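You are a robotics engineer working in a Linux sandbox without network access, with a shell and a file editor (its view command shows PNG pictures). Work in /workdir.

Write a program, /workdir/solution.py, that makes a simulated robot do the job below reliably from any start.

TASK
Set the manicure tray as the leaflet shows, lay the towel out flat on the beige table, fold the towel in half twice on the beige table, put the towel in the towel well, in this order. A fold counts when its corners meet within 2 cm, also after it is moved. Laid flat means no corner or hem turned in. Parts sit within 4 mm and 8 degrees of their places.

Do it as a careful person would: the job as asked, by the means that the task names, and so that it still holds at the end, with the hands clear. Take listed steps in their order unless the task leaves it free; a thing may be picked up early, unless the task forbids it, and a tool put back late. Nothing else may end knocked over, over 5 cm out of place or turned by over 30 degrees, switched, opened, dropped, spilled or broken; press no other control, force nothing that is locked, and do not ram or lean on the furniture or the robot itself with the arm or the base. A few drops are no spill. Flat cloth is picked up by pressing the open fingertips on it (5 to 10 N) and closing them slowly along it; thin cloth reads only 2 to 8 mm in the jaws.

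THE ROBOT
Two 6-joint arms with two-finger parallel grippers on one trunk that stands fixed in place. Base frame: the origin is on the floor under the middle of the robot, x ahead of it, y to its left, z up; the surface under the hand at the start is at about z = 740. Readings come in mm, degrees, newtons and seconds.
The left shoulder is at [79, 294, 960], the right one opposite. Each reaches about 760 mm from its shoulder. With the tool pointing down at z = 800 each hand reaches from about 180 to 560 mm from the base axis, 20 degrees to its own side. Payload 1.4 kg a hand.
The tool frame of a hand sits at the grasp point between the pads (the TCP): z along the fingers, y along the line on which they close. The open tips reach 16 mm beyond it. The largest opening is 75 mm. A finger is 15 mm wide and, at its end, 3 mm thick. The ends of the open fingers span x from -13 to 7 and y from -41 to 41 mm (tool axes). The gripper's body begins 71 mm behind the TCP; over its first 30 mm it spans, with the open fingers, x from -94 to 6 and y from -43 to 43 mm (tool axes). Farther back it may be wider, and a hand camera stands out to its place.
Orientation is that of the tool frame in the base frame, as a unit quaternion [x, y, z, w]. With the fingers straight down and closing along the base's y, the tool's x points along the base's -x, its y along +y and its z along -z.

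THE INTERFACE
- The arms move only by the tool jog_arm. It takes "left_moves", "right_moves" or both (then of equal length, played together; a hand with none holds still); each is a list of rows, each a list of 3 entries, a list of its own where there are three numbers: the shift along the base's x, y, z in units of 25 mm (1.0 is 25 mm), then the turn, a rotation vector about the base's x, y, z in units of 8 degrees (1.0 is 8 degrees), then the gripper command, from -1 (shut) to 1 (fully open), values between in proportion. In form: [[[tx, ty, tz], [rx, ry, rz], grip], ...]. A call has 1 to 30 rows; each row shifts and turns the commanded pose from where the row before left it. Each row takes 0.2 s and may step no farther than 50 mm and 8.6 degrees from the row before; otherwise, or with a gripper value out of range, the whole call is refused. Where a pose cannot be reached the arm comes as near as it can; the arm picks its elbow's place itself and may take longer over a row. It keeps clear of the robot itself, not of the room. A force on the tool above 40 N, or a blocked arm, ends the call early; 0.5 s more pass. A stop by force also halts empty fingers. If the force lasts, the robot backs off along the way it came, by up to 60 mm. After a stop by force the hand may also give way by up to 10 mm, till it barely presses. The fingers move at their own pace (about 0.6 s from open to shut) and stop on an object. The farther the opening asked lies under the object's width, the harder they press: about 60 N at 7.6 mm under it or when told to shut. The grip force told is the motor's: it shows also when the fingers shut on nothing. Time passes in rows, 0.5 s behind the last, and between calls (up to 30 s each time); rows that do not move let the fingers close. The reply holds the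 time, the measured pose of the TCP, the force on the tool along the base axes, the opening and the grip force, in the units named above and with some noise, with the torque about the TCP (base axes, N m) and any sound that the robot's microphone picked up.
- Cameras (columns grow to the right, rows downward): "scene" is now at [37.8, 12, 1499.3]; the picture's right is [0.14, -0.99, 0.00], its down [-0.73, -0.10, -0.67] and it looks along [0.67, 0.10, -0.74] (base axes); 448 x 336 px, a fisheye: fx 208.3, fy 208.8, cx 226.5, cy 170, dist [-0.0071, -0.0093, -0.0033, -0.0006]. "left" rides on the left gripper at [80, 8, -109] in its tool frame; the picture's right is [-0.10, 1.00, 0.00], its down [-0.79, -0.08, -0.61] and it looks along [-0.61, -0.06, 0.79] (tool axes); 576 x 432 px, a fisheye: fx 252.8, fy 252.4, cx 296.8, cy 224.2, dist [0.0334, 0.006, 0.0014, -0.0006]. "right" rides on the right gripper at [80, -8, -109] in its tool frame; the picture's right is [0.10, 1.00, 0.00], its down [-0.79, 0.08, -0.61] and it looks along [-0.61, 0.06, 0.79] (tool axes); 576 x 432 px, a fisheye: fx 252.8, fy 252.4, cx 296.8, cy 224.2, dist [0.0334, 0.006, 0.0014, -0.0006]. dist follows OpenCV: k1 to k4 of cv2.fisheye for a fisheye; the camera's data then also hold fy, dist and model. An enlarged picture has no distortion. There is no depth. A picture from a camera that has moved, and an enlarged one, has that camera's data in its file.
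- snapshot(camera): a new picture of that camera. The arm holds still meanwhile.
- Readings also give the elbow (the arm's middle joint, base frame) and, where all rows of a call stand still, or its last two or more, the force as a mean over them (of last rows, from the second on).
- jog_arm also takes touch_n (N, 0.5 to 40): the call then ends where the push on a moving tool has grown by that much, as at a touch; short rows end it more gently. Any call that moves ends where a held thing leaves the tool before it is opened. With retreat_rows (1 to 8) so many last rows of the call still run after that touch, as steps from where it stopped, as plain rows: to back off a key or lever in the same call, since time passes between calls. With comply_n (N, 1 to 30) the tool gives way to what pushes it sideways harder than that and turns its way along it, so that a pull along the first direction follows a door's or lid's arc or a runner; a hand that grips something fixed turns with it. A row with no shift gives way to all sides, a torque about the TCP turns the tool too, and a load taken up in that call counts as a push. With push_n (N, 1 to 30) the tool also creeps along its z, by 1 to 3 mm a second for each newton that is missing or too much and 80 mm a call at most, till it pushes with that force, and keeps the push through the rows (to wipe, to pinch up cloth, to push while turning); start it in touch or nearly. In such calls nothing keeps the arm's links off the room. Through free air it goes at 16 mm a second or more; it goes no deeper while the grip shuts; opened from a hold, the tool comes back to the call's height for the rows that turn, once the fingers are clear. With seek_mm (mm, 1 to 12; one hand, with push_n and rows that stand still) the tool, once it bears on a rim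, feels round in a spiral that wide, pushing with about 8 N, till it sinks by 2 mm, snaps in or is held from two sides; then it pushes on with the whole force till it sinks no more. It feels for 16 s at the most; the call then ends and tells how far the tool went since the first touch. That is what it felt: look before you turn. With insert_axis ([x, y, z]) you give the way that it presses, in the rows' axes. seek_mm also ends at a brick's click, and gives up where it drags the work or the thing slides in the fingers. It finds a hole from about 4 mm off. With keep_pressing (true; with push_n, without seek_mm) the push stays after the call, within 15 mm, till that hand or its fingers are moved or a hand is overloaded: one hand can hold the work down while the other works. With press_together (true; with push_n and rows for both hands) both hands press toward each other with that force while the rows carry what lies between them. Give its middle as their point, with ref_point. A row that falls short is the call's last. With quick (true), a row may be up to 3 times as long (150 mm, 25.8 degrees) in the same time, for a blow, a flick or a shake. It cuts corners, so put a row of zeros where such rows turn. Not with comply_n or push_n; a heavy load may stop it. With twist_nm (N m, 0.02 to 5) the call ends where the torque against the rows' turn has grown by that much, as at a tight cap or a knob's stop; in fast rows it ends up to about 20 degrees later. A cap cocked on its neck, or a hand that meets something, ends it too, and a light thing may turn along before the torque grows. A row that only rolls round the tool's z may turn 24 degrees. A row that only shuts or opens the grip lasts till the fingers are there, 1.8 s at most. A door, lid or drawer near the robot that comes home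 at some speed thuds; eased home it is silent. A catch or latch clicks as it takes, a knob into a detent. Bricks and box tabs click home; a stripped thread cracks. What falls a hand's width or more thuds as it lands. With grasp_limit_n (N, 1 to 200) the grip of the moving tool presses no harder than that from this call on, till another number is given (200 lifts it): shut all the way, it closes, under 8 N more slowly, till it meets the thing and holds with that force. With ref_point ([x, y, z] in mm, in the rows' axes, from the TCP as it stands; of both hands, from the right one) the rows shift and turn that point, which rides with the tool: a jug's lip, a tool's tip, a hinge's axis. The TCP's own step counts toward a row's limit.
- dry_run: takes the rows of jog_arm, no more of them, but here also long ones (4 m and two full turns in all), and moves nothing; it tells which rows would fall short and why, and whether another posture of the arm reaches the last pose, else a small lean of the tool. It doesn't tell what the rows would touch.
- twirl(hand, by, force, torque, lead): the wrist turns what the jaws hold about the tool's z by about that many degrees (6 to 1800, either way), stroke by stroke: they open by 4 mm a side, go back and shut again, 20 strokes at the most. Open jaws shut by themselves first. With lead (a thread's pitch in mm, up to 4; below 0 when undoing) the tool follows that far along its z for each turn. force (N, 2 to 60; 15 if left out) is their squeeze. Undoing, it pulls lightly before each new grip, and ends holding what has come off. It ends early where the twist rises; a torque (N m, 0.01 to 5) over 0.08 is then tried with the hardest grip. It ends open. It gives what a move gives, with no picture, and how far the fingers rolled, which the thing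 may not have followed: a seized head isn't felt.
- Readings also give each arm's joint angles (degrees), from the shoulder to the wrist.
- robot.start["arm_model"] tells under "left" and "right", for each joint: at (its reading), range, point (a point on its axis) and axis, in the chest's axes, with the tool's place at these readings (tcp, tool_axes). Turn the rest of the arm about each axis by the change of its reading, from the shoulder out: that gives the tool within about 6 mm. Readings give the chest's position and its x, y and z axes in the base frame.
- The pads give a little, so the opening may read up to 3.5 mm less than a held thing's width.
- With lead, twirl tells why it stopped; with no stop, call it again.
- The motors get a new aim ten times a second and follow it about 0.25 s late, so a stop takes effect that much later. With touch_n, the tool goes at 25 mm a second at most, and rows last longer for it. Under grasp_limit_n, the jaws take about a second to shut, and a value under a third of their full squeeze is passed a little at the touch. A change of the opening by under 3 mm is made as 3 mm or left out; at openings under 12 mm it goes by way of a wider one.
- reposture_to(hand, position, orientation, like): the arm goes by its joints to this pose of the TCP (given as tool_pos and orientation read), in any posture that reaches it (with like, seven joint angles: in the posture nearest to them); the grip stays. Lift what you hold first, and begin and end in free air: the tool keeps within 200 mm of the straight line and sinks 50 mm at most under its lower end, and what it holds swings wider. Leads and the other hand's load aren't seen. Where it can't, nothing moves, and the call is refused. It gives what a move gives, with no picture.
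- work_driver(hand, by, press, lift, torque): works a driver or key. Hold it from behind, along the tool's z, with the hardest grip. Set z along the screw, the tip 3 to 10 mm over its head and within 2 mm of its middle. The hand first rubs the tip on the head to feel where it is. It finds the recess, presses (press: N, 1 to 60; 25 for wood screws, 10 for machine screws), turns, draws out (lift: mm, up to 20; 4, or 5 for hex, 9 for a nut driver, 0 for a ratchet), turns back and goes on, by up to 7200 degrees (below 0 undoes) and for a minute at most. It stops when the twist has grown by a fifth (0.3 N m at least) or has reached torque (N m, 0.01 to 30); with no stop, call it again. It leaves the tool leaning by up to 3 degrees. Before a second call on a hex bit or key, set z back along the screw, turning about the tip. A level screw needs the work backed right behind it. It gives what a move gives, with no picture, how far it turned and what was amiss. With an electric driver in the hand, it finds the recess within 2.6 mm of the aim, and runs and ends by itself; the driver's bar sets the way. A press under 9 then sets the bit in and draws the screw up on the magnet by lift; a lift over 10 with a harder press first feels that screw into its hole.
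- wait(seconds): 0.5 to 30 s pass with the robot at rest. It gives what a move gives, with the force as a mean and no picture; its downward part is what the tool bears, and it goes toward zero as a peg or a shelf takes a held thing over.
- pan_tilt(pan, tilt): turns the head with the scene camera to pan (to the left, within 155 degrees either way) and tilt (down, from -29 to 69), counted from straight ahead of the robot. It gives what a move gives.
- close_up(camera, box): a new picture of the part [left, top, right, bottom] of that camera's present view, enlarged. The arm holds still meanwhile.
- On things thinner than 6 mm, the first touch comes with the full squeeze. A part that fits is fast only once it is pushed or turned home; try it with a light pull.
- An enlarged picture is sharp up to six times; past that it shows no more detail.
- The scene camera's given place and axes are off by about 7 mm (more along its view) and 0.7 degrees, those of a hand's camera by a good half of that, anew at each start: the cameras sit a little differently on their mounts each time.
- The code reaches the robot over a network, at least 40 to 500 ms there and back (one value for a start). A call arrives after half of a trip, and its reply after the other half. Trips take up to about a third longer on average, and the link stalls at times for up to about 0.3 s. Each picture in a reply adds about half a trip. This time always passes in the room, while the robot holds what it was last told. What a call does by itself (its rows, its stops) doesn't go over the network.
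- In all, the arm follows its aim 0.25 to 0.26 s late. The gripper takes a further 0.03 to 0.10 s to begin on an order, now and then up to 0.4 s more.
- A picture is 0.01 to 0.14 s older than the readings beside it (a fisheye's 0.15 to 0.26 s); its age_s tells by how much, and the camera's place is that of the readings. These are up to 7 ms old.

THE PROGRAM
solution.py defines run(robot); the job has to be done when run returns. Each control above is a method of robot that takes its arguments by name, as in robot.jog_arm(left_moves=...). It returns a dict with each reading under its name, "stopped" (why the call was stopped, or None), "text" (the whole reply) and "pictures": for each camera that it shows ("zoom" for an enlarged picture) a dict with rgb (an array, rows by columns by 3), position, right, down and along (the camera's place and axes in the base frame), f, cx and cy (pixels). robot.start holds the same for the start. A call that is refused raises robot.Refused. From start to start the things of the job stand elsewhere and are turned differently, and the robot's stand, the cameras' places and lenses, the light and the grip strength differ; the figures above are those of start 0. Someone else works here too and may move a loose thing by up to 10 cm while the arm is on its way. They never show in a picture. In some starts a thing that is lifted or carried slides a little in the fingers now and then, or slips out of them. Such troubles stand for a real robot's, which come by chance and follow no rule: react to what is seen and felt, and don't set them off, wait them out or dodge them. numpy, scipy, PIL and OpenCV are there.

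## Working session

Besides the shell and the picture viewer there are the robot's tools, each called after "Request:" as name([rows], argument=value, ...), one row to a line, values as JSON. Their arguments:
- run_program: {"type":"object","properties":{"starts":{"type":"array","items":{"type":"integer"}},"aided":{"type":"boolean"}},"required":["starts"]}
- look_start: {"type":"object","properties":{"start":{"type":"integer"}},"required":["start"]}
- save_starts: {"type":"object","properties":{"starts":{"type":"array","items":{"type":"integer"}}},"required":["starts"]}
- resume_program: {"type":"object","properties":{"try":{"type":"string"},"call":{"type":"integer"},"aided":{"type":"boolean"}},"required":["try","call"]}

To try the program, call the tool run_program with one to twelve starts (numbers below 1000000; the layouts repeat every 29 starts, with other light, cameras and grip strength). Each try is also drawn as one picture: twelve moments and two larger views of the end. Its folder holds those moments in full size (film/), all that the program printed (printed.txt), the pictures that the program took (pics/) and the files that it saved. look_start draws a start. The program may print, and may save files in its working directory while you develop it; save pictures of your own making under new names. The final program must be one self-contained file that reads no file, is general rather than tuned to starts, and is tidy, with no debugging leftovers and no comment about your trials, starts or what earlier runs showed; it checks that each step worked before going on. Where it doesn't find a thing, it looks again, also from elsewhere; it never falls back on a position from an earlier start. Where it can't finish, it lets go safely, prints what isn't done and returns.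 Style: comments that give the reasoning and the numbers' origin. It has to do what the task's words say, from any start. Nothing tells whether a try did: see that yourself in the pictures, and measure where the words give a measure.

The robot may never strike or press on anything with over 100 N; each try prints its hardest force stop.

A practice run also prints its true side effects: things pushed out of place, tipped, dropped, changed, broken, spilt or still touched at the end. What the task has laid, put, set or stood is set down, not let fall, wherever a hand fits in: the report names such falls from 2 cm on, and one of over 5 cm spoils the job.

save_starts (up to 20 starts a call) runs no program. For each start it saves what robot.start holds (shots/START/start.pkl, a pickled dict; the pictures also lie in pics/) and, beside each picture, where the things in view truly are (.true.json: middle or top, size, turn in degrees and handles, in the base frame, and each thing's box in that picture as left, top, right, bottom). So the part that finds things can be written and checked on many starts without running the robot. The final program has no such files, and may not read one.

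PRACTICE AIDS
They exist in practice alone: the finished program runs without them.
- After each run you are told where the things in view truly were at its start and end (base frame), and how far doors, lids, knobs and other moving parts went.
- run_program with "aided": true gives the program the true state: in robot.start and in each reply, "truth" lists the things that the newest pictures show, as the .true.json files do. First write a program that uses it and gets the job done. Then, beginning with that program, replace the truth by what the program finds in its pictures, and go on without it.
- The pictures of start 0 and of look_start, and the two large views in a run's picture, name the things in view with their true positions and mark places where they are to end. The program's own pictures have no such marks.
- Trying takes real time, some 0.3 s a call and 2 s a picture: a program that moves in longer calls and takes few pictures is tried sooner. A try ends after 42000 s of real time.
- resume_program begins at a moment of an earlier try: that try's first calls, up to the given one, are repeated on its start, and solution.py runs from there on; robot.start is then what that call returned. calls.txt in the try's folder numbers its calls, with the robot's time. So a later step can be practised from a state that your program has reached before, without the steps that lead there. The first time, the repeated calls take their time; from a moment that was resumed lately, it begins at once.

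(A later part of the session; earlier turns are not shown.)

```bash
cd /workdir && wc -l src/*.py && cat src/n_towel.py
```

```text
   124 src/a_geom.py
    49 src/b_cam.py
    61 src/c_edges.py
   127 src/d_tray.py
   287 src/e_arm.py
   214 src/f_room.py
   269 src/g_rig.py
   218 src/h_part.py
   192 src/i_find.py
   541 src/j_set.py
   285 src/m_cloth.py
   482 src/n_towel.py
   210 src/o_fold.py
    26 src/z_main.py
  3085 total


TOWEL_LONG, TOWEL_SHORT = 332.0, 260.0
DEPTH, INSET = 40.0, 15.0                       # a corner is pinned this far behind its hem and from its side
HANG = TOWEL_LONG - DEPTH
TAUT = 4.0                                      # the hands carry a hem this much farther apart than they took it
LEFT_SHOULDER, HEAD, RIGHT_SHOULDER = np.array([[60.0, 300.0], [40.0, 0.0], [60.0, -300.0]])


class Outline:
    """The towel's outline on the table, in mm, with its pointed places."""

    def __init__(self, points):
        self.points = points                    # 1 mm apart, anticlockwise
        self.area = abs(cv2.contourArea(points.astype(np.float32)))
        self.middle = points.mean(0)

    def angles(self, span):
        """The inner angle at each point between the points span mm before and after it."""
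        back, on = np.roll(self.points, span, 0) - self.points, np.roll(self.points, -span, 0) - self.points
        return np.degrees(np.arctan2(on[:, 0] * back[:, 1] - on[:, 1] * back[:, 0], (on * back).sum(1))) % 360

    def tips(self):
        sharp = self.angles(6) + self.angles(10) + self.angles(18)
        least = sharp == ndimage.minimum_filter1d(sharp, 41, mode="wrap")
        return [Tip(self, k) for k in np.nonzero(least & (self.angles(10) < 140))[0]]

    def end(self, way):
        """The tip that lies farthest that way; a sharp one may lie 30 mm short of a blunt one."""
        return max(self.tips() + [Tip(self, (self.points @ way).argmax())], key=lambda tip: tip.xy @ way + 30 * (tip.angle < 110))

    def nearest(self, xy):
        return np.linalg.norm(self.points - xy, axis=1).argmin()

    def edge_hold(self, k):
        """A hold on a straight side, where one layer lies or two."""
        inward = left_of(unit(self.points[(k + 25) % len(self.points)] - self.points[k - 25]))
        return self.points[k] + DEPTH * inward, inward, DEPTH + 14, 1.5, 20

    def stretch(self, first, last):
        """The points from one index on to another."""
        return self.points[np.arange(first, first + (last - first) % len(self.points) + 1) % len(self.points)]

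    def bow(self, first, last):
        """How far the outline from one tip on to another strays from the straight line."""
        return np.abs((self.stretch(first.index, last.index) - first.xy) @ left_of(unit(last.xy - first.xy))).max()

    def rectangle(self):
        """Middle, the axis nearest to the base's x, and the sizes along and across it."""
        middle, sizes, turn = cv2.minAreaRect(self.points.astype(np.float32))
        swap = abs(wrap(turn, 180)) > 45
        return np.array(middle), rz(wrap(turn, 90))[:2, 0], np.array(sizes[::-1] if swap else sizes)

    def sides(self):
        """Like rectangle, for a folded towel: the axis is square to the crease at the far side, and the left and
        right sides are as they run in the near half, since the tube at a crease stands 15 mm high and seems to jut out."""
        middle, ahead, (length, width) = self.rectangle()
        u, v = ((self.points - middle) @ np.c_[ahead, left_of(ahead)]).T
        crease = (u > length / 4) & (np.abs(v) < width / 2 - 25)
        ahead = unit(ahead - np.polyfit(v[crease], u[crease], 1)[0] * left_of(ahead))
        u, v = ((self.points - middle) @ np.c_[ahead, left_of(ahead)]).T
        left, right = (np.median(v[(np.abs(u + length / 4 - 8) < length / 4 - 8) & (v * side > 40)]) for side in (1, -1))
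        return middle + (left + right) / 2 * left_of(ahead), ahead, np.array([length, left - right])


class Tip:
    """A pointed place on an outline. It is crisp if two straight hems meet there squarely."""

    def __init__(self, outline, index):
        self.index, self.xy = index, outline.points[index]
        before, after = outline.stretch(index - 45, index - 8), outline.stretch(index + 8, index + 45)
        self.inward = unit(unit(before[20] - self.xy) + unit(after[-21] - self.xy))
        if self.inward @ left_of(after[0] - before[-1]) < 0:
            self.inward = -self.inward
        self.hems = ways = unit(before[:10].mean(0) - before[-10:].mean(0)), unit(after[-10:].mean(0) - after[:10].mean(0))
        self.angle = math.degrees(math.acos(np.clip(ways[0] @ ways[1], -1, 1)))
        blunt = max(abs((self.xy - side.mean(0)) @ left_of(way)) for side, way in zip((before, after), ways))
        self.crisp = bool(abs(self.angle - 90) < 17 and blunt < 5)

    def square_up(self, outline):
        """Takes a curled or blunt tip for a right angle whose second side lies true."""
        side = unit(outline.stretch(self.index + 60, self.index + 80).mean(0) - outline.stretch(self.index + 20, self.index + 40).mean(0))
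        self.hems, self.inward, self.crisp = (left_of(side), side), unit(left_of(side) + side), True
        self.xy = (outline.stretch(self.index - 40, self.index + 40) @ np.transpose(self.hems)).min(0) @ self.hems

    def holds(self):
        """Holds that close across the tip, where it is wider than the open jaws."""
        return [(mm, self.xy + mm * self.inward, left_of(self.inward), 46.0, 0, 90) for mm in (32, 50)]


class Hem:
    """Two corners, in the outline's order, by which the hands can hang the towel up, and the ways to hold each.

    A hold is (inset from the end, place, inward, opening, layers, give). The best ones sweep one layer up from
    the hem of a corner that lies square; the others close on a point near the tip, from any side. Unless the
    corners are opposite ones, the weave runs at 45 degrees to a tip; held otherwise, the towel's side curls in."""

    def __init__(self, first, last, opposite=False):
        self.length = np.linalg.norm(last.xy - first.xy)
        along = (last.xy - first.xy) / self.length
        self.inward, self.ends = left_of(along), []
        for tip, way, (own_way, own_inward) in ((first, along, first.hems[::-1]), (last, -along, last.hems)):
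            square = [(mm, tip.xy + DEPTH * own_inward + mm * own_way, own_inward, DEPTH + 14, 1, 30) for mm in (INSET, 30, 48)]
            weave = self.inward if opposite else unit(tip.inward + (way @ along) * left_of(tip.inward))
            self.ends.append(square * int(tip.crisp and own_way @ way > 0.3) + [(0.7 * hold[0], hold[1], weave, *hold[3:]) for hold in tip.holds()])
        # The right hand takes the end that is nearer to it.
        self.sense = 1 if np.linalg.norm(first.xy - RIGHT_SHOULDER) > np.linalg.norm(last.xy - RIGHT_SHOULDER) else -1
        self.ends = self.ends[::-self.sense]
        self.holds = self.across = self.beside = None
        self.skim = 0.0


def begun_hem(outline):
    """The hem that runs to the left from a heap's nearest corner.

    It is followed for 183 mm, well short of its other corner, where the next hem lies
    beneath. As it may be turned under there, two layers are taken."""
    corner = outline.end(np.array([-1.0, 0.0]))
    before = np.linalg.norm(outline.stretch(corner.index + 1, corner.index)[::-1] - corner.xy, axis=1)
    end = Tip(outline, (corner.index - (before > min(183, before.max() - 5)).argmax()) % len(before))
    if not corner.crisp:
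        corner.square_up(outline)
    hem = Hem(end, corner)
    hem.ends[int(hem.sense > 0)] = [(TOWEL_SHORT - 1.08 * hem.length, end.xy + 30 * hem.inward, hem.inward, 58.0, 2, 30)]
    return hem


def hems_from(outline, corner):
    """The hems from a known corner to the crisp tips that point at it, the shortest first."""
    tips = [tip for tip in outline.tips() if tip.crisp and 190 < np.linalg.norm(tip.xy - corner.xy) < TOWEL_LONG + 20
            and max(way @ unit(corner.xy - tip.xy) for way in tip.hems) > 0.8]
    hems = [Hem(tip, corner) if tip.inward @ left_of(corner.xy - tip.xy) > 0 else Hem(corner, tip) for tip in tips]
    return sorted(hems, key=lambda hem: hem.length)


def part_hems(outline):
    """The short hems that face the robot from a crisp corner, the longest first.

    Where one bends off before its other corner, or that is hard to get at, up to 120 mm of it may hang loose."""
    hems, bends = [], outline.angles(15) < 148
    for corner in [tip for tip in outline.tips() if tip.crisp]:
        hems += [hem for hem in hems_from(outline, corner) if hem.length < TOWEL_SHORT - 28]
        for way in (1, -1):
            run = (corner.index + way * np.arange(TOWEL_SHORT + 15, dtype=int)) % len(bends)
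            shows = 40 + bends[run[40:]].argmax()
            hem = Hem(*(corner, Tip(outline, run[shows]))[::way])
            spans = [mm for mm in (shows - 15, shows - 45, shows - 75) if 140 <= mm <= TOWEL_SHORT - INSET]
            hem.ends[int(hem.sense != way)] = [(TOWEL_SHORT - mm, outline.points[run[mm]] + DEPTH * hem.inward, hem.inward, DEPTH + 14, 1, 30)
                                               for mm in spans]
            hems += [hem] * bool(spans)
    return sorted((hem for hem in hems if hem.inward[0] > 0.7), key=lambda hem: -hem.length)


def whole_hems(outline):
    """The short hems that show from corner to corner, the nearest first. A wavy one is up to 28 mm shorter."""
    tips = [tip for tip in outline.tips() if tip.crisp]
    hems = [Hem(a, b) for a in tips for b in tips if -28 < np.linalg.norm(a.xy - b.xy) - TOWEL_SHORT < 22
            and outline.bow(a, b) < 22 and a.hems[1] @ unit(b.xy - a.xy) > 0.85 and b.hems[0] @ unit(a.xy - b.xy) > 0.85]
    return sorted(hems, key=lambda hem: -hem.inward[0])


class Site:
    """A place for the flat towel: its near right corner, and the ways along and across it."""

    def __init__(self, origin, ahead):
        self.origin, self.ahead, self.left = np.array(origin), np.array(ahead), left_of(ahead)

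    def at(self, along, across):
        return self.origin + along * self.ahead + across * self.left

    def reach(self, radius):
        """How far along the right hem the right hand gets, within this radius of its shoulder."""
        d = self.at(0, INSET) - RIGHT_SHOULDER
        return math.sqrt(max(radius ** 2 - (d @ self.left) ** 2, 0.0)) - d @ self.ahead


def sites(rig, length):
    """Sites between the tray and the wall with their costs, the best first.

    They are turned so that the right hand reaches along all of one: it gets 740 mm from its
    shoulder in the air, and 650 mm on the table."""
    x, y, turn = combinations(np.arange(230, 365, 10.0), np.arange(0, 340, 8.0), np.arange(-20, 11, 5.0))
    axes, origin = rz(turn), np.c_[x, y, np.full(len(x), CLOTH_Z)]

    def place(along, across):
        return origin + along * axes[..., 0] + across * axes[..., 1]

    border = np.array([place(u, 0) for u in range(0, length + 1, 30)] + [place(u, v) for u in (0, length) for v in range(0, 261, 52)])
    things = np.min([solid.distance(border) for name, solid in rig.room.solids.items() if name != "wall"], (0, 1))
    front, wall = border[..., 0].min(0) - rig.front, rig.side - border[..., 1].max(0)
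    short = [(740 - np.linalg.norm(place(length, INSET)[:, :2] - RIGHT_SHOULDER, axis=1), 1.0), (things - 30, 0.4), (front - 28, 0.5),
             (630 - np.linalg.norm(place(DEPTH, INSET)[:, :2] - RIGHT_SHOULDER, axis=1), 2.0), (wall - 50, np.where(x < rig.front + 215, 1.0, 0.3)),
             (things - 10, 20.0), (front - 12, 5.0), (wall - 10, 5.0), (x - 245, 0.3), (-turn, 0.5 * (length > TOWEL_LONG))]
    cost = 0.3 * np.abs(turn) + 0.05 * x + 0.01 * y - sum(weight * np.minimum(room, 0) for room, weight in short)
    return [(cost[k], Site(origin[k, :2], axes[k, :2, 0])) for k in np.argsort(cost)[:200]]


class Towel:
    def __init__(self, rig):
        self.rig, self.hands = rig, ClothHands(rig)
        self.left, self.right = rig.arms["left"], rig.arms["right"]
        self.site = self.patch = self.plan = None

    def choose_site(self):
        """A site at which both hands can take the near corners, even if these land 15 mm off."""
        best = np.inf, None
        for cost, site in sites(self.rig, 360):
            for arm, across in ((self.right, INSET), (self.left, TOWEL_SHORT - INSET)):
                for along, off in ((DEPTH - 15, -8), (DEPTH + 15, 15)):
                    ways = cost < best[0] and self.hands.pinches(arm, site.at(along, across + off), site.ahead, DEPTH + 14, 1, 30)
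                    cost += 0.1 * ways[0].cost if ways else 40
            best = min(best, (cost, site), key=lambda choice: choice[0])
        return best[1]

    @staticmethod
    def purple(rgb, table):
        c = log_colour(rgb) - table
        return np.minimum(c[..., 2] - c[..., 1], 3 * (c[..., 0] - c[..., 1]) + 0.3)

    def look(self, z=CLOTH_Z - 1):
        self.rig.rest_both()
        return self.rig.look_round(lambda: self.see(z))

    def rough_plan(self):
        return Plan(self.rig.overview(), (100, -700), (950, 640), CLOTH_Z, 4.0)

    def see(self, z=CLOTH_Z - 1):
        rig, plan = self.rig, self.rough_plan()
        self.patch = self.purple(plan.rgb, rig.table_colour()) > 0.25
        rough = self.outline(plan, rig.table_colour()).points
        low, high = rough.min(0) - 25, rough.max(0) + 25
        view = rig.close_view(np.array([[x, y, CLOTH_Z] for x in (low[0], high[0]) for y in (low[1], high[1])]), 0)
        self.plan = Plan(view, low, high, z, 0.7)
        return self.outline(self.plan, rig.table_colour())

    def still_there(self):
        """Raises if over 15 square cm of purple now show more than 16 mm from where it was seen."""
        now = self.purple(self.rough_plan().rgb, self.rig.table_colour()) > 0.4
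        if (ndimage.binary_opening(now, iterations=2) & ~ndimage.binary_dilation(self.patch, iterations=4)).sum() > 95:
            raise Trouble("the towel has been moved")

    def outline(self, plan, table):
        """The outline of the largest purple patch, drawn half way between its colour and the table's."""
        score = cv2.GaussianBlur(self.purple(plan.rgb, table) * plan.seen, (0, 0), 0.8)
        level = 0.5 * np.median(score[score > 0.3]) if (score > 0.3).any() else 1.0
        rings = cv2.findContours((score > level).astype(np.uint8), cv2.RETR_EXTERNAL, cv2.CHAIN_APPROX_NONE)[0]
        ring = max(rings, key=cv2.contourArea, default=None)
        if ring is None or cv2.contourArea(ring) * plan.mm ** 2 < 2000:
            raise Trouble("the towel is not in view")
        ring = ring[:, 0] if cv2.contourArea(ring, oriented=True) > 0 else ring[::-1, 0]
        ring = ndimage.gaussian_filter1d(plan.to_mm(ring), 1.2, axis=0, mode="wrap")
        along = np.r_[0, np.cumsum(np.linalg.norm(np.diff(np.vstack([ring, ring[:1]]), axis=0), axis=1))]
        return Outline(np.array([np.interp(np.arange(0, along[-1]), along[:-1], c, period=along[-1]) for c in ring.T]).T)

    def set_back(self, outline, corner, along, outward):
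< truncated lines 272-277 >
...ge = np.array([v[np.abs(u - mm) < 1.5].max() for mm in places])
        points = corner + places[:, None, None] * along + (edge[:, None] - depths)[..., None] * outward
        light = cv2.remap(log_colour(self.plan.rgb).mean(-1), self.plan.to_px(points).astype(np.float32), None, cv2.INTER_LINEAR)
        rise = 2 * ndimage.gaussian_filter1d(light.mean(0), 2, order=1)
        edges = depths[(rise == ndimage.maximum_filter1d(rise, 5)) & (rise > 0.03) & (depths > 2.5)]
        # It lies about 8.5 mm higher, and so seems to lean away from the head, which is 750 mm up. Its blur adds 1.7 mm.
        return max(edges, default=0.0) + 8.5 * (corner - HEAD) @ outward / 750 - 1.7

    def is_flat(self, outline):
        sizes = np.sort(outline.rectangle()[2])
        return (sum(tip.crisp for tip in outline.tips()) == 4 and outline.area > 0.92 * sizes.prod()
                and outline.area > 0.955 * TOWEL_LONG * TOWEL_SHORT)

    def plan_hem(self, hem, site=None):
        """Picks a hold for each hand such that both fit at once; tells whether there is such a pair."""
        site, hands = site or self.site, self.hands
        goals = [(site.at(DEPTH + 15, across), hem.sense * site.ahead) for across in (INSET, TOWEL_SHORT - INSET)]
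        best = np.inf
        for right_inset, *right in hem.ends[0]:
            # The best pinch at each pitch: the steeper ones leave the left hand more room.
            for pinch in list({way.pitch: way for way in hands.pinches(self.right, *right, goals[0], (), hem.skim)[::-1]}.values())[::-1]:
                joints = [self.right.inverse(*pose) for pose in (pinch.hover(), pinch.pose(10.0))]
                centres, radii = arm_shapes(self.right, joints, pinch.opening)
                shapes = [(centres[:, k], radii + 3) for k in (0, 1)]
                for left_inset, *left in hem.ends[1]:
                    # Each mm of cloth that hangs beyond a hand counts like one of crowding.
                    cost = pinch.cost + 2 * (right_inset + left_inset) + 60 * ((not right[3]) + (not left[3]))
                    ways = hands.pinches(self.left, *left, goals[1], shapes, hem.skim) if cost + 8 < best else []
                    if ways and cost + ways[0].cost < best:
                        best, hem.beside = cost + ways[0].cost, shapes
                        hem.holds = {self.right: (*right, goals[0]), self.left: (*left, goals[1])}
                        hem.across = {self.right: right_inset, self.left: TOWEL_SHORT + TAUT - left_inset}
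        return best < np.inf

    def take_hem(self, hem):
        self.hands.take(self.left, *hem.holds[self.left], hem.beside, self.still_there, hem.skim)
        self.hands.take(self.right, *hem.holds[self.right], check=self.still_there, skim=hem.skim)
        self.hands.carry({arm: [self.hands.holding(arm) + 60 * UP] for arm in hem.holds}, 22)

    def carry_hem(self, hem, way, step, level=0, still=2, site=None):
        """Both hands take the held hem through points given as (along the site, height)."""
        site = site or self.site
        ways = {arm: np.array([at(site.at(along, hem.across[arm]), TABLE_Z + height)
                               for along, height in way]) for arm in (self.right, self.left)}
        # High up, the left hand has to pass the window sill.
        high = (ways[self.left][:, 2] > 900) & (ways[self.left][:, 0] < self.rig.front + 290)
        ways[self.left][high, 1] = np.minimum(ways[self.left][high, 1], self.rig.side - 66)
        self.hands.carry(ways, step, {arm: hem.sense * site.ahead for arm in ways}, level, still)

    def lay_down(self, hem, hang):
        """Lays what hangs from both hands toward the robot, dragging it a little to smooth it."""
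        far = min(hang + 95, self.site.reach(738))
        self.carry_hem(hem, [(far / 2, HANG + 55), (far, hang + 40)], 24, still=4)
        self.carry_hem(hem, [(far - 5, hang + 10), (far - 150, hang - 55), (DEPTH + 60, 70), (DEPTH + 2, DROP)], 16, 1)
        self.hands.settle()
        self.hands.let_go({self.right: -self.site.ahead, self.left: -self.site.ahead})

    def lay_flat(self, hem):
        self.take_hem(hem)
        self.lay_down(hem, HANG)

    def lay_across(self, hem):
        """Hangs the towel from any two corners and lays it down: then a hem runs ahead from the right one."""
        self.take_hem(hem)
        span = np.linalg.norm(self.hands.holding(self.left) - self.hands.holding(self.right))
        hem.across = {self.right: 25.0, self.left: min(35 + span, max(self.rig.side - 60 - self.site.origin[1], 245))}
        self.lay_down(hem, 265.0)

    def turn_over(self, hem):
        """Hangs the towel from a short hem and lays it away from the robot: the free hem comes to lie near.

        The way falls slowly at first, so that the free hem trails and is not overrun."""
        self.take_hem(hem)
        self.carry_hem(hem, [(40, HANG + 60), (-20, HANG + 60)], 24, still=4)
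        far, end = min(HANG + 20, self.site.reach(730)), min(HANG + 20, self.site.reach(675))
        self.carry_hem(hem, [(-10, HANG + 25), (180, HANG - 50), (far, max(60, HANG + 60 - far)), (end, 16)], 16, 1)
        self.hands.let_go({self.right: self.site.ahead, self.left: self.site.ahead}, 40.0)

    def pull(self, hold, way, turn):
        """The left hand drags the towel along the table by one hold, and turns with it."""
        arm, inward = self.left, rz(turn)[:2, :2] @ hold[1]
        self.hands.take(arm, *hold, check=self.still_there)
        start = self.hands.holding(arm)[:2]
        self.hands.carry({arm: [at(start + 15 * unit(way), TABLE_Z + 22), at(start + way, TABLE_Z + DROP)]}, 14, {arm: inward}, 1)
        self.hands.let_go({arm: -inward * (hold[3] > 0)})

    def crowding(self, points, room, front):
        """By how many mm these points (any number of sets) lack so much room to things, and to the table's front."""
        rig, raised = self.rig, np.concatenate([points, np.full_like(points[..., :1], CLOTH_Z)], -1)
        things = np.min([solid.distance(raised) for solid in rig.room.solids.values()], 0)
        return np.maximum(np.maximum(room - things, rig.front + front - points[..., 0]), 0).max(-1)

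    def out_of_reach(self, ends):
        """Roughly by how many mm two hands fail to get at these pairs of points."""
        ends = np.stack([ends, ends[..., ::-1, :]])
        right, left = ends[..., 0, :], ends[..., 1, :]
        lacks = [np.linalg.norm(right - RIGHT_SHOULDER, axis=-1) - 590, np.linalg.norm(left - LEFT_SHOULDER, axis=-1) - 560,
                 255 - np.linalg.norm(left - LEFT_SHOULDER, axis=-1), 285 - ends[..., 0].min(-1),
                 2 * (np.abs(wrap(direction(left - right) - 65)) - 45)]
        return (np.maximum(lacks, 0).sum(0) + 2.5 * self.crowding(ends, 60, 55)).min(0)

    def plan_shift(self, outline, hem):
        """The pull that brings the hem best within reach of both hands, or None.

        The towel slides as one sheet, and the point that trails is its centre of percussion."""
        ends = np.array([end[0][1] for end in hem.ends])
        gyration = np.mean(np.sum((outline.points - outline.middle) ** 2, 1)) / 2
        holds = [hold[1:] for end in hem.ends for hold in end[:2]]
        holds += [outline.edge_hold(k) for k in np.nonzero(outline.angles(45) > 160)[0][::35]]
        holds = [(hold, outline.middle - r * gyration / (r @ r)) for hold in holds for r in [hold[0] - outline.middle]]
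        askew, length = combinations(np.arange(-60, 61, 10.0), np.arange(30, 201, 15.0))
        best = self.out_of_reach(ends) + 2 * self.crowding(outline.points[::20], 15, 15) - 5, None
        for hold, trailing in holds:
            lever = hold[0] - trailing
            ways = length[:, None] * (rz(askew)[:, :2, :2] @ unit(lever))
            turns = askew - 2 * np.degrees(np.arctan(np.tan(np.radians(askew / 2)) * np.exp(-length / np.linalg.norm(lever))))
            moved = (hold[0] + ways)[:, None] + (np.vstack([ends, hold[0], outline.points[::20]]) - hold[0]) @ rz(-turns)[:, :2, :2]
            cost = (self.out_of_reach(moved[:, :2]) + self.crowding(moved[:, 2:3], 60, 45) + 2 * self.crowding(moved[:, 3:], 15, 15)
                    + np.maximum(np.linalg.norm(moved[:, 2] - LEFT_SHOULDER, axis=1) - 600, 0) + 0.06 * length + 0.1 * np.abs(askew))
            k = cost.argmin()
            ways_in = cost[k] < best[0] and self.hands.pinches(self.left, *hold)
            if ways_in and cost[k] + 0.1 * ways_in[0].cost < best[0]:
                best = cost[k] + 0.1 * ways_in[0].cost, (hold, ways[k], turns[k])
        return best[1]

    def shift(self, *pull):
        self.pull(*pull)

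    def smooth(self, outline):
        """Drags a towel that is nearly flat by one short hem: waves and rolled hems behind it run out.

        It goes away from the robot if it lies near, else back to the site."""
        middle, ahead, (length, _) = outline.rectangle()
        short = self.site.at(length / 2 + 35, TOWEL_SHORT / 2) - middle
        way = short if short @ ahead < -45 else ahead * np.clip(2 * (TOWEL_LONG - length) + 60, 70, 130)
        self.pull(outline.edge_hold(outline.nearest(middle + ahead * np.sign(way @ ahead) * length / 2)), way, 0.0)

    def draw_out(self, hold, skim=0.0):
        """Hangs the towel from one point and lays it toward the robot. What hung lowest, and now trails, is a corner.

        The hanging cone is stiff and slants by up to 170 mm the way it lay, so the hand turns it to point ahead."""
        arm, site = self.left, self.site
        far, turned = site.at(min(400, 690 - site.origin[0]), 150), {arm: site.left}
        self.hands.take(arm, *hold, (site.at(200, 100), site.left), check=self.still_there, skim=skim)
        start = self.hands.holding(arm)
        self.hands.carry({arm: [start + 60 * UP, at(0.7 * start[:2] + 0.3 * far, TABLE_Z + 340), at(far, TABLE_Z + 420)]}, 26, turned, still=4)
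        way = [at(far - 90 * site.ahead, TABLE_Z + 290), at(site.at(105, 65), TABLE_Z + 80), at(site.at(55, 50), TABLE_Z + 22)]
        self.hands.carry({arm: way}, 20, turned)
        self.hands.let_go({arm: -site.ahead}, 40.0, 12.0)

    def draw_corner(self, hold, skim=0.0):
        """The same by a corner, so that the opposite corner trails."""
        self.draw_out(hold, skim)

    def next_step(self, outline, done, folded):
        """What the towel's outline allows next, and with what; done are the steps so far, None for a failed one.

        A pinch on a heap takes all the layers under it, so only tips are pinched, and each step bares those
        for the next: any tip, a corner, two opposite corners, the corners of a long hem, of a short one, and of the other short one."""
        last, ahead = done[-1] if done else None, self.site.ahead
        length, width = outline.rectangle()[2]
        if (outline.area > 0.8 * TOWEL_LONG * TOWEL_SHORT and length > width and not self.is_flat(outline)
                and (last == self.lay_flat or done[-2:] == [self.lay_flat, self.smooth])):
            return self.smooth, (outline,)
        hems = whole_hems(outline) * (done[-2:] != [None] * 2 and not folded)
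        for hem in hems:
            if self.plan_hem(hem):
                if hem.sense > 0 and all(hold[3] for hold in hem.holds.values()) and done[-2:] != [self.lay_flat] * 2:
                    return self.lay_flat, (hem,)
                if done[-3:] != [self.turn_over] * 3:
                    return self.turn_over, (hem,)
        # Only after these steps, and in the heap as it is found, is the near hem known to be a short one.
        hung = [step for step in done if step not in (None, self.shift, self.smooth)]
        if (hung[-1:] in ([], [self.turn_over], [self.lay_flat]) and hung[-3:] != [self.turn_over] * 3 and done[-2:] != [None] * 2
                and outline.area > 0.5 * TOWEL_LONG * TOWEL_SHORT):
            for hem in part_hems(outline):
                if self.plan_hem(hem):
                    return self.turn_over, (hem,)
        pull = hems and outline.area > 0.5 * TOWEL_LONG * TOWEL_SHORT and done[-3:] != [self.shift] * 3 and self.plan_shift(outline, hems[0])
        if pull:
            return self.shift, pull
        if not folded and len(done) < 3 and set(done) <= {None, self.shift}:
            hem = begun_hem(outline)
            if self.plan_hem(hem):
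                return self.turn_over, (hem,)
            # The corner is out of the right hand's reach, or lies on the tray: it trails when the hem is drawn away.
            corner, hold, goal = hem.ends[0][-1][1], hem.ends[1][0][1:], self.site.at(130, 225)
            if self.hands.pinches(self.left, *hold):
                return self.shift, (hold, goal - hold[0], wrap(direction(goal - corner) - direction(hold[0] - corner)))
        if last in (self.draw_corner, self.lay_across) and done[-3:] != [self.lay_across] * 3:
            corner = outline.end(-ahead - 0.7 * self.site.left)
            hems = hems_from(outline, corner)
            for hem in hems + [Hem(corner, outline.end(ahead), last == self.draw_corner)]:
                if hem.length > 190 and self.plan_hem(hem):
                    # Bowed, a long hem still spans 285 mm.
                    return self.turn_over if hem in hems and hem.length < 274 else self.lay_across, (hem,)
        tips = sorted(outline.tips(), key=lambda tip: -np.linalg.norm(tip.xy - outline.middle))
        corners = [outline.end(ahead)] * (last in (self.draw_out, self.draw_corner)) + [tip for tip in tips if tip.crisp] * (not folded)
        choices = [(step, hold) for step, some in ((self.draw_corner, corners), (self.draw_out, tips)) for tip in some
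                   for hold in [hold[1:] for hold in tip.holds() if self.hands.pinches(self.left, *hold[1:])][:1]]
        choices.append((self.draw_out, (outline.middle, self.site.left, 60.0, 0, 90)))
        # After each failed step the next hold is tried.
        failed = len(done) - max((k + 1 for k, step in enumerate(done) if step), default=0)
        step, hold = choices[failed % len(choices)]
        return step, (hold,)

    def put_down(self):
        """After a mishap: lowers what is still held on to the table, and lets go."""
        for arm in list(self.hands.held):
            if arm.opening < EMPTY:
                self.hands.let_go({arm: np.zeros(2)}, 40.0)
        held = list(self.hands.held)
        if held and max(self.hands.holding(arm)[2] for arm in held) > TABLE_Z + 80:
            if len(held) == 2:
                self.hands.let_go({held.pop(held.index(self.right)): np.zeros(2)}, 40.0)
            arm, end = held[0], self.site.at(60, 90 if held[0] is self.left else 30)
            self.rig.go_rest("right" if arm is self.left else "left")
            height = self.hands.holding(arm)[2] - TABLE_Z
            far = end + self.site.ahead * min(height, 200)
            self.hands.carry({arm: [at(far, TABLE_Z + max(height, 60)), at(end, TABLE_Z + 20)]}, 20)
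        if held:
            self.hands.let_go({arm: np.zeros(2) for arm in held}, 40.0)
```

```bash
cd /workdir && cat src/o_fold.py src/z_main.py
```

```text
# Length and width of the towel folded once and twice, with the layers' thickness and the tubes at the creases.
FOLDED = {1: (175.0, 270.0), 2: (182.0, 142.0)}
# In the second fold the inner layer needs 22 mm less cloth: half a turn round a layer and the air beside it.
# So that this does not add up at one corner, the first fold lays its hem half of that toward the side that stays.
SHIFT = 11.0
EDGE_DEPTH = 44.0                               # the second fold pins both layers this far from their edge


class Folding:
    """Folds the flat towel twice and puts it in the well.

    Each flap is let go a little above the layer under it: there the pinched loop springs
    open freely, while on the cloth it would stay as a wave or drag that layer along."""

    def __init__(self, setting):
        self.setting, self.rig, self.towel = setting, setting.rig, Towel(setting.rig)
        self.hands, self.arm = self.towel.hands, self.towel.left
        self.folds, self.redone, self.aim, self.true = 0, 0, SHIFT, False
        self.tray = self.well = self.to_holes = self.side = self.site = self.far_edge = None

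    def follow_tray(self):
        """Looks whether the tray is still in its place, and lays the work out anew if it is not."""
        self.rig.rest_both()
        with contextlib.suppress(Trouble):
            self.setting.follow_tray()
        if self.tray is None or np.abs(wrap(self.rig.tray - self.tray)).max() > 8:
            self.tray, self.towel.site = self.rig.tray, self.towel.choose_site()
            self.side, self.site = self.choose_site()
        R, p = tray_pose(self.rig.tray)
        self.well, self.to_holes = (p + R @ at(WELL_CENTRE, 0))[:2], R[:2, 1]

    def edge_hold(self, side, middle, ahead, length, width):
        """Where the second fold takes the left edge (side 1) or the right one: both layers, near its middle."""
        outward = side * left_of(ahead)
        return middle + (70 - length / 2) * ahead + (width / 2 - EDGE_DEPTH) * outward, -outward, EDGE_DEPTH + 14, 2, 10

    def choose_site(self):
        """The side at which the second fold starts, and a site with room for that even if the towel lands 12 mm off."""
        best = np.inf, 1, self.towel.site
        for cost, site in sites(self.rig, 210):
            for side in (1, -1):
                total = cost + 0.5 * max(290 - site.origin[0], 0)
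                for off in (12, 0):
                    ways = total < best[0] and self.hands.pinches(self.arm, *self.edge_hold(side, site.at(100, 130 + side * off), site.ahead, 172, 266))
                    total += 0.12 * ways[0].cost if ways else 50 if off else np.inf
                best = min(best, (total, side, site), key=lambda choice: choice[0])
        return best[1:]

    def count_folds(self, outline):
        """Only a towel that has been laid flat and folded counts; a heap may have the same outline."""
        sizes = outline.rectangle()[2]
        like = [times for times, size in FOLDED.items() if np.abs(sizes - size).max() < 24 and outline.area > 0.8 * sizes.prod()]
        return like[0] if like and self.folds else 0

    def near_corner(self, outline, side):
        """The folded towel's near left corner (side 1) or its near right one, and the ways ahead and outward there."""
        middle, ahead, (length, width) = outline.rectangle()
        return middle - length / 2 * ahead + width / 2 * side * left_of(ahead), ahead, side * left_of(ahead)

    def first_fold_error(self, outline):
        """By how many mm the upper hem is shifted too far, from the towel's width and from the strip that it bares.

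        Flush layers look 260 mm wide, and 3.5 mm more if the upper one stands out on the left, away from the head."""
        stands_out = 1.2 * (outline.sides()[2][1] - 261.7 + 1.7 * self.side)
        return (stands_out + self.towel.set_back(outline, *self.near_corner(outline, self.side)) + 4) / 2 - SHIFT

    def second_fold_gap(self, outline):
        """About how far apart the four corners lie, by the top layer's two edges and by how far the flap has overshot."""
        corner, ahead, outward = self.near_corner(outline, -self.side)
        gaps = [self.towel.set_back(outline, corner, ahead, outward), self.towel.set_back(outline, corner, -outward, -ahead) - 1]
        if self.far_edge is not None:
            # The pinch draws the whole towel 6 mm its way, and that edge stood out by half the shift before.
            gaps.append((outline.points[outline.nearest(self.far_edge + 10 * outward)] - self.far_edge) @ outward + 6 + SHIFT / 2)
        return max(gaps)

    def is_true(self, outline):
        """Whether the corners meet with a margin for the next move. Each fold that is made anew is judged more mildly."""
        if np.abs(outline.rectangle()[2] - FOLDED[self.folds]).max() > 14:
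            return False
        if self.folds == 2:
            return self.second_fold_gap(outline) < min(18 + 0.4 * self.redone, 20)
        error = self.first_fold_error(outline)
        if abs(error + 0.5) < 5 + 0.6 * self.redone:
            return True
        # About half of such an error comes from the arms' postures, and would come again.
        self.aim = np.clip(self.aim - error / 2, SHIFT - 5, SHIFT + 5)
        return False

    def unfolding(self, outline):
        """The step that opens the towel by its top layer alone, and with what; None if the hands cannot get at that.

        A loose layer is 6 mm thick, and the outer finger keeps some mm clear of those that are to stay."""
        corner, ahead, outward = self.near_corner(outline, -self.side)
        holds = [[(mm, corner + (DEPTH + 5) * ahead - across * outward, ahead, DEPTH + 19, 2 * self.folds, 30)
                  for mm in (18, 32, 48) for across in [abs(end - mm) + 4 + 12 * (self.folds == 2)]] for end in (0, TOWEL_SHORT - 4)]
        if self.folds == 2:
            holds = [hold[1:] for hold in holds[0] if self.hands.pinches(self.arm, *hold[1:])]
            return holds and (self.towel.draw_corner, (holds[0], 24.0))
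        hem = Hem(outline.end(left_of(ahead) - ahead), outline.end(-left_of(ahead) - ahead))
        hem.ends, hem.skim = holds[::self.side], 10.5
        return self.towel.plan_hem(hem) and (self.towel.lay_flat, (hem,))

    def beyond_well(self, outline):
        """By how many mm the outline passes the well's rim."""
        return (np.abs((outline.points - self.well) @ np.c_[left_of(self.to_holes), self.to_holes]) - WELL_HALF).max()

    def first_fold(self, hem):
        """Hangs the towel from its near hem, lays its lower half down, and brings the held hem back to the free one."""
        towel, site = self.towel, self.site
        towel.take_hem(hem)
        towel.carry_hem(hem, [(40, HANG + 45), (-10, HANG + 45)], 24, still=4, site=site)
        # The way goes a little too far at first, so that the free hem is drawn out flat.
        towel.carry_hem(hem, [(0, HANG + 10), (70, HANG - 10), (140, HANG - 55), (225, 122), (205, 132)], 14, 1, site=site)
        # The left upper arm may hide the free hem's left corner, so the hem is followed from the right one.
        outline = towel.see()
        corner = outline.end(-site.ahead - site.left)
        side = outline.stretch(corner.index - 220, corner.index - 15)
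        across = unit(side[:60].mean(0) - side[-60:].mean(0))
        if not corner.crisp or np.ptp(side @ left_of(across)) > 9 or across @ site.left < 0.95:
            towel.lay_down(hem, HANG)
            raise Trouble("the free hem has not come down flat")
        # Pinched corners land 6 mm to the left of where they are aimed.
        landed = Site(side.mean(0) + ((corner.xy - side.mean(0)) @ across - 6 - self.aim * self.side) * across, -left_of(across))
        self.folds = 1
        # A taut hem would make the corners jump as they are let go.
        hem.across[towel.left] -= TAUT
        towel.carry_hem(hem, [(166, 130), (104, 86), (DEPTH - 1, DROP)], 10, 1, site=landed)
        self.hands.settle()
        self.hands.let_go({arm: -landed.ahead for arm in hem.holds})

    def second_fold(self, outline):
        """Takes both layers at a side edge, near their corners, and lays them over on the other edge."""
        middle, ahead, (length, width) = outline.sides()
        hold = self.edge_hold(self.side, middle, ahead, length, width)
        outward, reach = -hold[1], width / 2 - EDGE_DEPTH
        near = hold[0] - reach * outward
        self.hands.take(self.arm, *hold, check=self.towel.still_there)
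        self.far_edge = outline.points[outline.nearest(middle + (22 - length / 2) * ahead - width / 2 * outward)]
        # The inner layers stand out, and seen from the head, more so on the left; the outer one is aimed short of them.
        short = 13.5 - 2.5 * self.side
        # Up and down at about 45 degrees the flap hangs slack and pulls at nothing.
        way = [(0.8 * reach, 30), (0, reach + 14), (short - 6 - 0.55 * reach, 0.45 * reach + 30), (short - reach, 44)]
        self.hands.carry({self.arm: [at(near + s * outward + 2 * ahead, TABLE_Z + z) for s, z in way]}, 10, {self.arm: -outward}, 2)
        self.hands.settle()
        self.hands.let_go({self.arm: -outward})

    def put_in_well(self, outline):
        """Carries the towel by its four hems, which keeps them in place, and draws it in over a rim so that it trails."""
        arm, hands, floor = self.arm, self.hands, TABLE_Z + TRAY_FLOOR
        middle, ahead, (length, _) = outline.rectangle()
        hold, hang, lengthwise = length / 2 - 58, length - 58, left_of(self.to_holes)
        pinch = hands.take(arm, middle - hold * ahead, ahead, 73.0, 4.7, 10, check=self.towel.still_there)
        over = middle + (0.6 * hang - hold) * ahead
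        hands.carry({arm: [at(middle + (10 - hold) * ahead, TABLE_Z + 50), at(over, TABLE_Z + hang + 15), at(over, 1000)]}, 14, {arm: ahead}, 2)
        for lead in sorted((lengthwise, -lengthwise), key=lambda way: abs(wrap(pinch.closing(-way) - 90 - arm.heading(self.well)))):
            way = [at(self.well + (hold + s) * lead, z) for s, z in
                   ((-200, 1000), (-200, floor + hang + 50), (-130, floor + 125), (-55, floor + 72), (0, floor + 36))]
            try:
                hands.carry({arm: way}, 12, {arm: -lead}, 2, exact=True)
                return hands.let_go({arm: lead})
            except NoWay:
                continue
        hands.carry({arm: [at(over, TABLE_Z + hang + 50), at(middle - (hold + 20) * ahead, TABLE_Z + 36)]}, 12, {arm: ahead}, 2)
        hands.let_go({arm: -ahead})
        raise Trouble("the hand finds no way into the well")

    def choose(self, outline, done):
        """The next step, and with what."""
        towel = self.towel
        folded = self.folds > 0 and done[-1] not in (towel.lay_flat, towel.draw_corner)
        self.folds = self.count_folds(outline)
        if self.folds:
            stuck, self.true = done[-4:] == [None] * 4, self.is_true(outline)
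            back = (stuck or not self.true) and done[-6:] != [None] * 6 and self.unfolding(outline)
            self.far_edge, self.redone = None, self.redone + bool(back)
            if back:
                return back
            if not stuck:
                return self.second_fold if self.folds == 1 else self.put_in_well, (outline,)
        step, arguments = towel.next_step(outline, done, folded)
        if step == towel.lay_flat and towel.is_flat(outline) and towel.plan_hem(*arguments, self.site):
            return self.first_fold, arguments
        return step, arguments

    def finish(self):
        """Looks, and takes the step that what it sees calls for, till the towel is in the well.

        Tells whether its corners were seen to meet."""
        towel, done = self.towel, []
        for _ in range(80):
            try:
                if done[-1:] == [self.put_in_well]:
                    if self.beyond_well(towel.look(TABLE_Z + 22)) < 12:
                        return self.true
                    raise Trouble("it lies over the well's rim")
                self.follow_tray()
                step, arguments = self.choose(towel.look(), done)
                towel.last = step.__name__
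                step(*arguments)
                done.append(step)
            except Trouble as trouble:
                print("Towel:", trouble)
                done.append(None)
                with contextlib.suppress(Trouble):
                    towel.put_down()
            if self.hands.held:
                raise Trouble("the towel cannot be laid down again")
        raise Trouble("the towel would not lie flat and fold")


def run(robot):
    rig, undone = Rig(robot), ["setting the tray", "laying the towel flat, folding it and putting it in the well"]
    try:
        rig.calibrate()
        setting = Setting(rig)
        setting.set_all()
        if setting.held:
            raise Trouble("a part cannot be set down anywhere")
        setting.make_room()
        setting.stand_file_up()
        try:
            undone[1:] = [] if Folding(setting).finish() else ["bringing the towel's corners within 2 cm of each other"]
        except Trouble as trouble:
            print("Stopped:", trouble)
        # The work beside the tray may have shaken it, so the parts are looked at once more.
        upright = setting.stand_file_up()
        rig.rest_both()
        setting.check_set()
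        undone[:1] = ["standing the %s in its hole" % name for name in ORDER if not setting.is_set(name) or (name == "file" and not upright)]
    except (Trouble, robot.Refused) as trouble:
        print("Stopped:", trouble)
    with contextlib.suppress(Trouble, robot.Refused):
        rig.rest_both()
    print("Not done: %s." % "; ".join(undone) if undone else "Done.")
```

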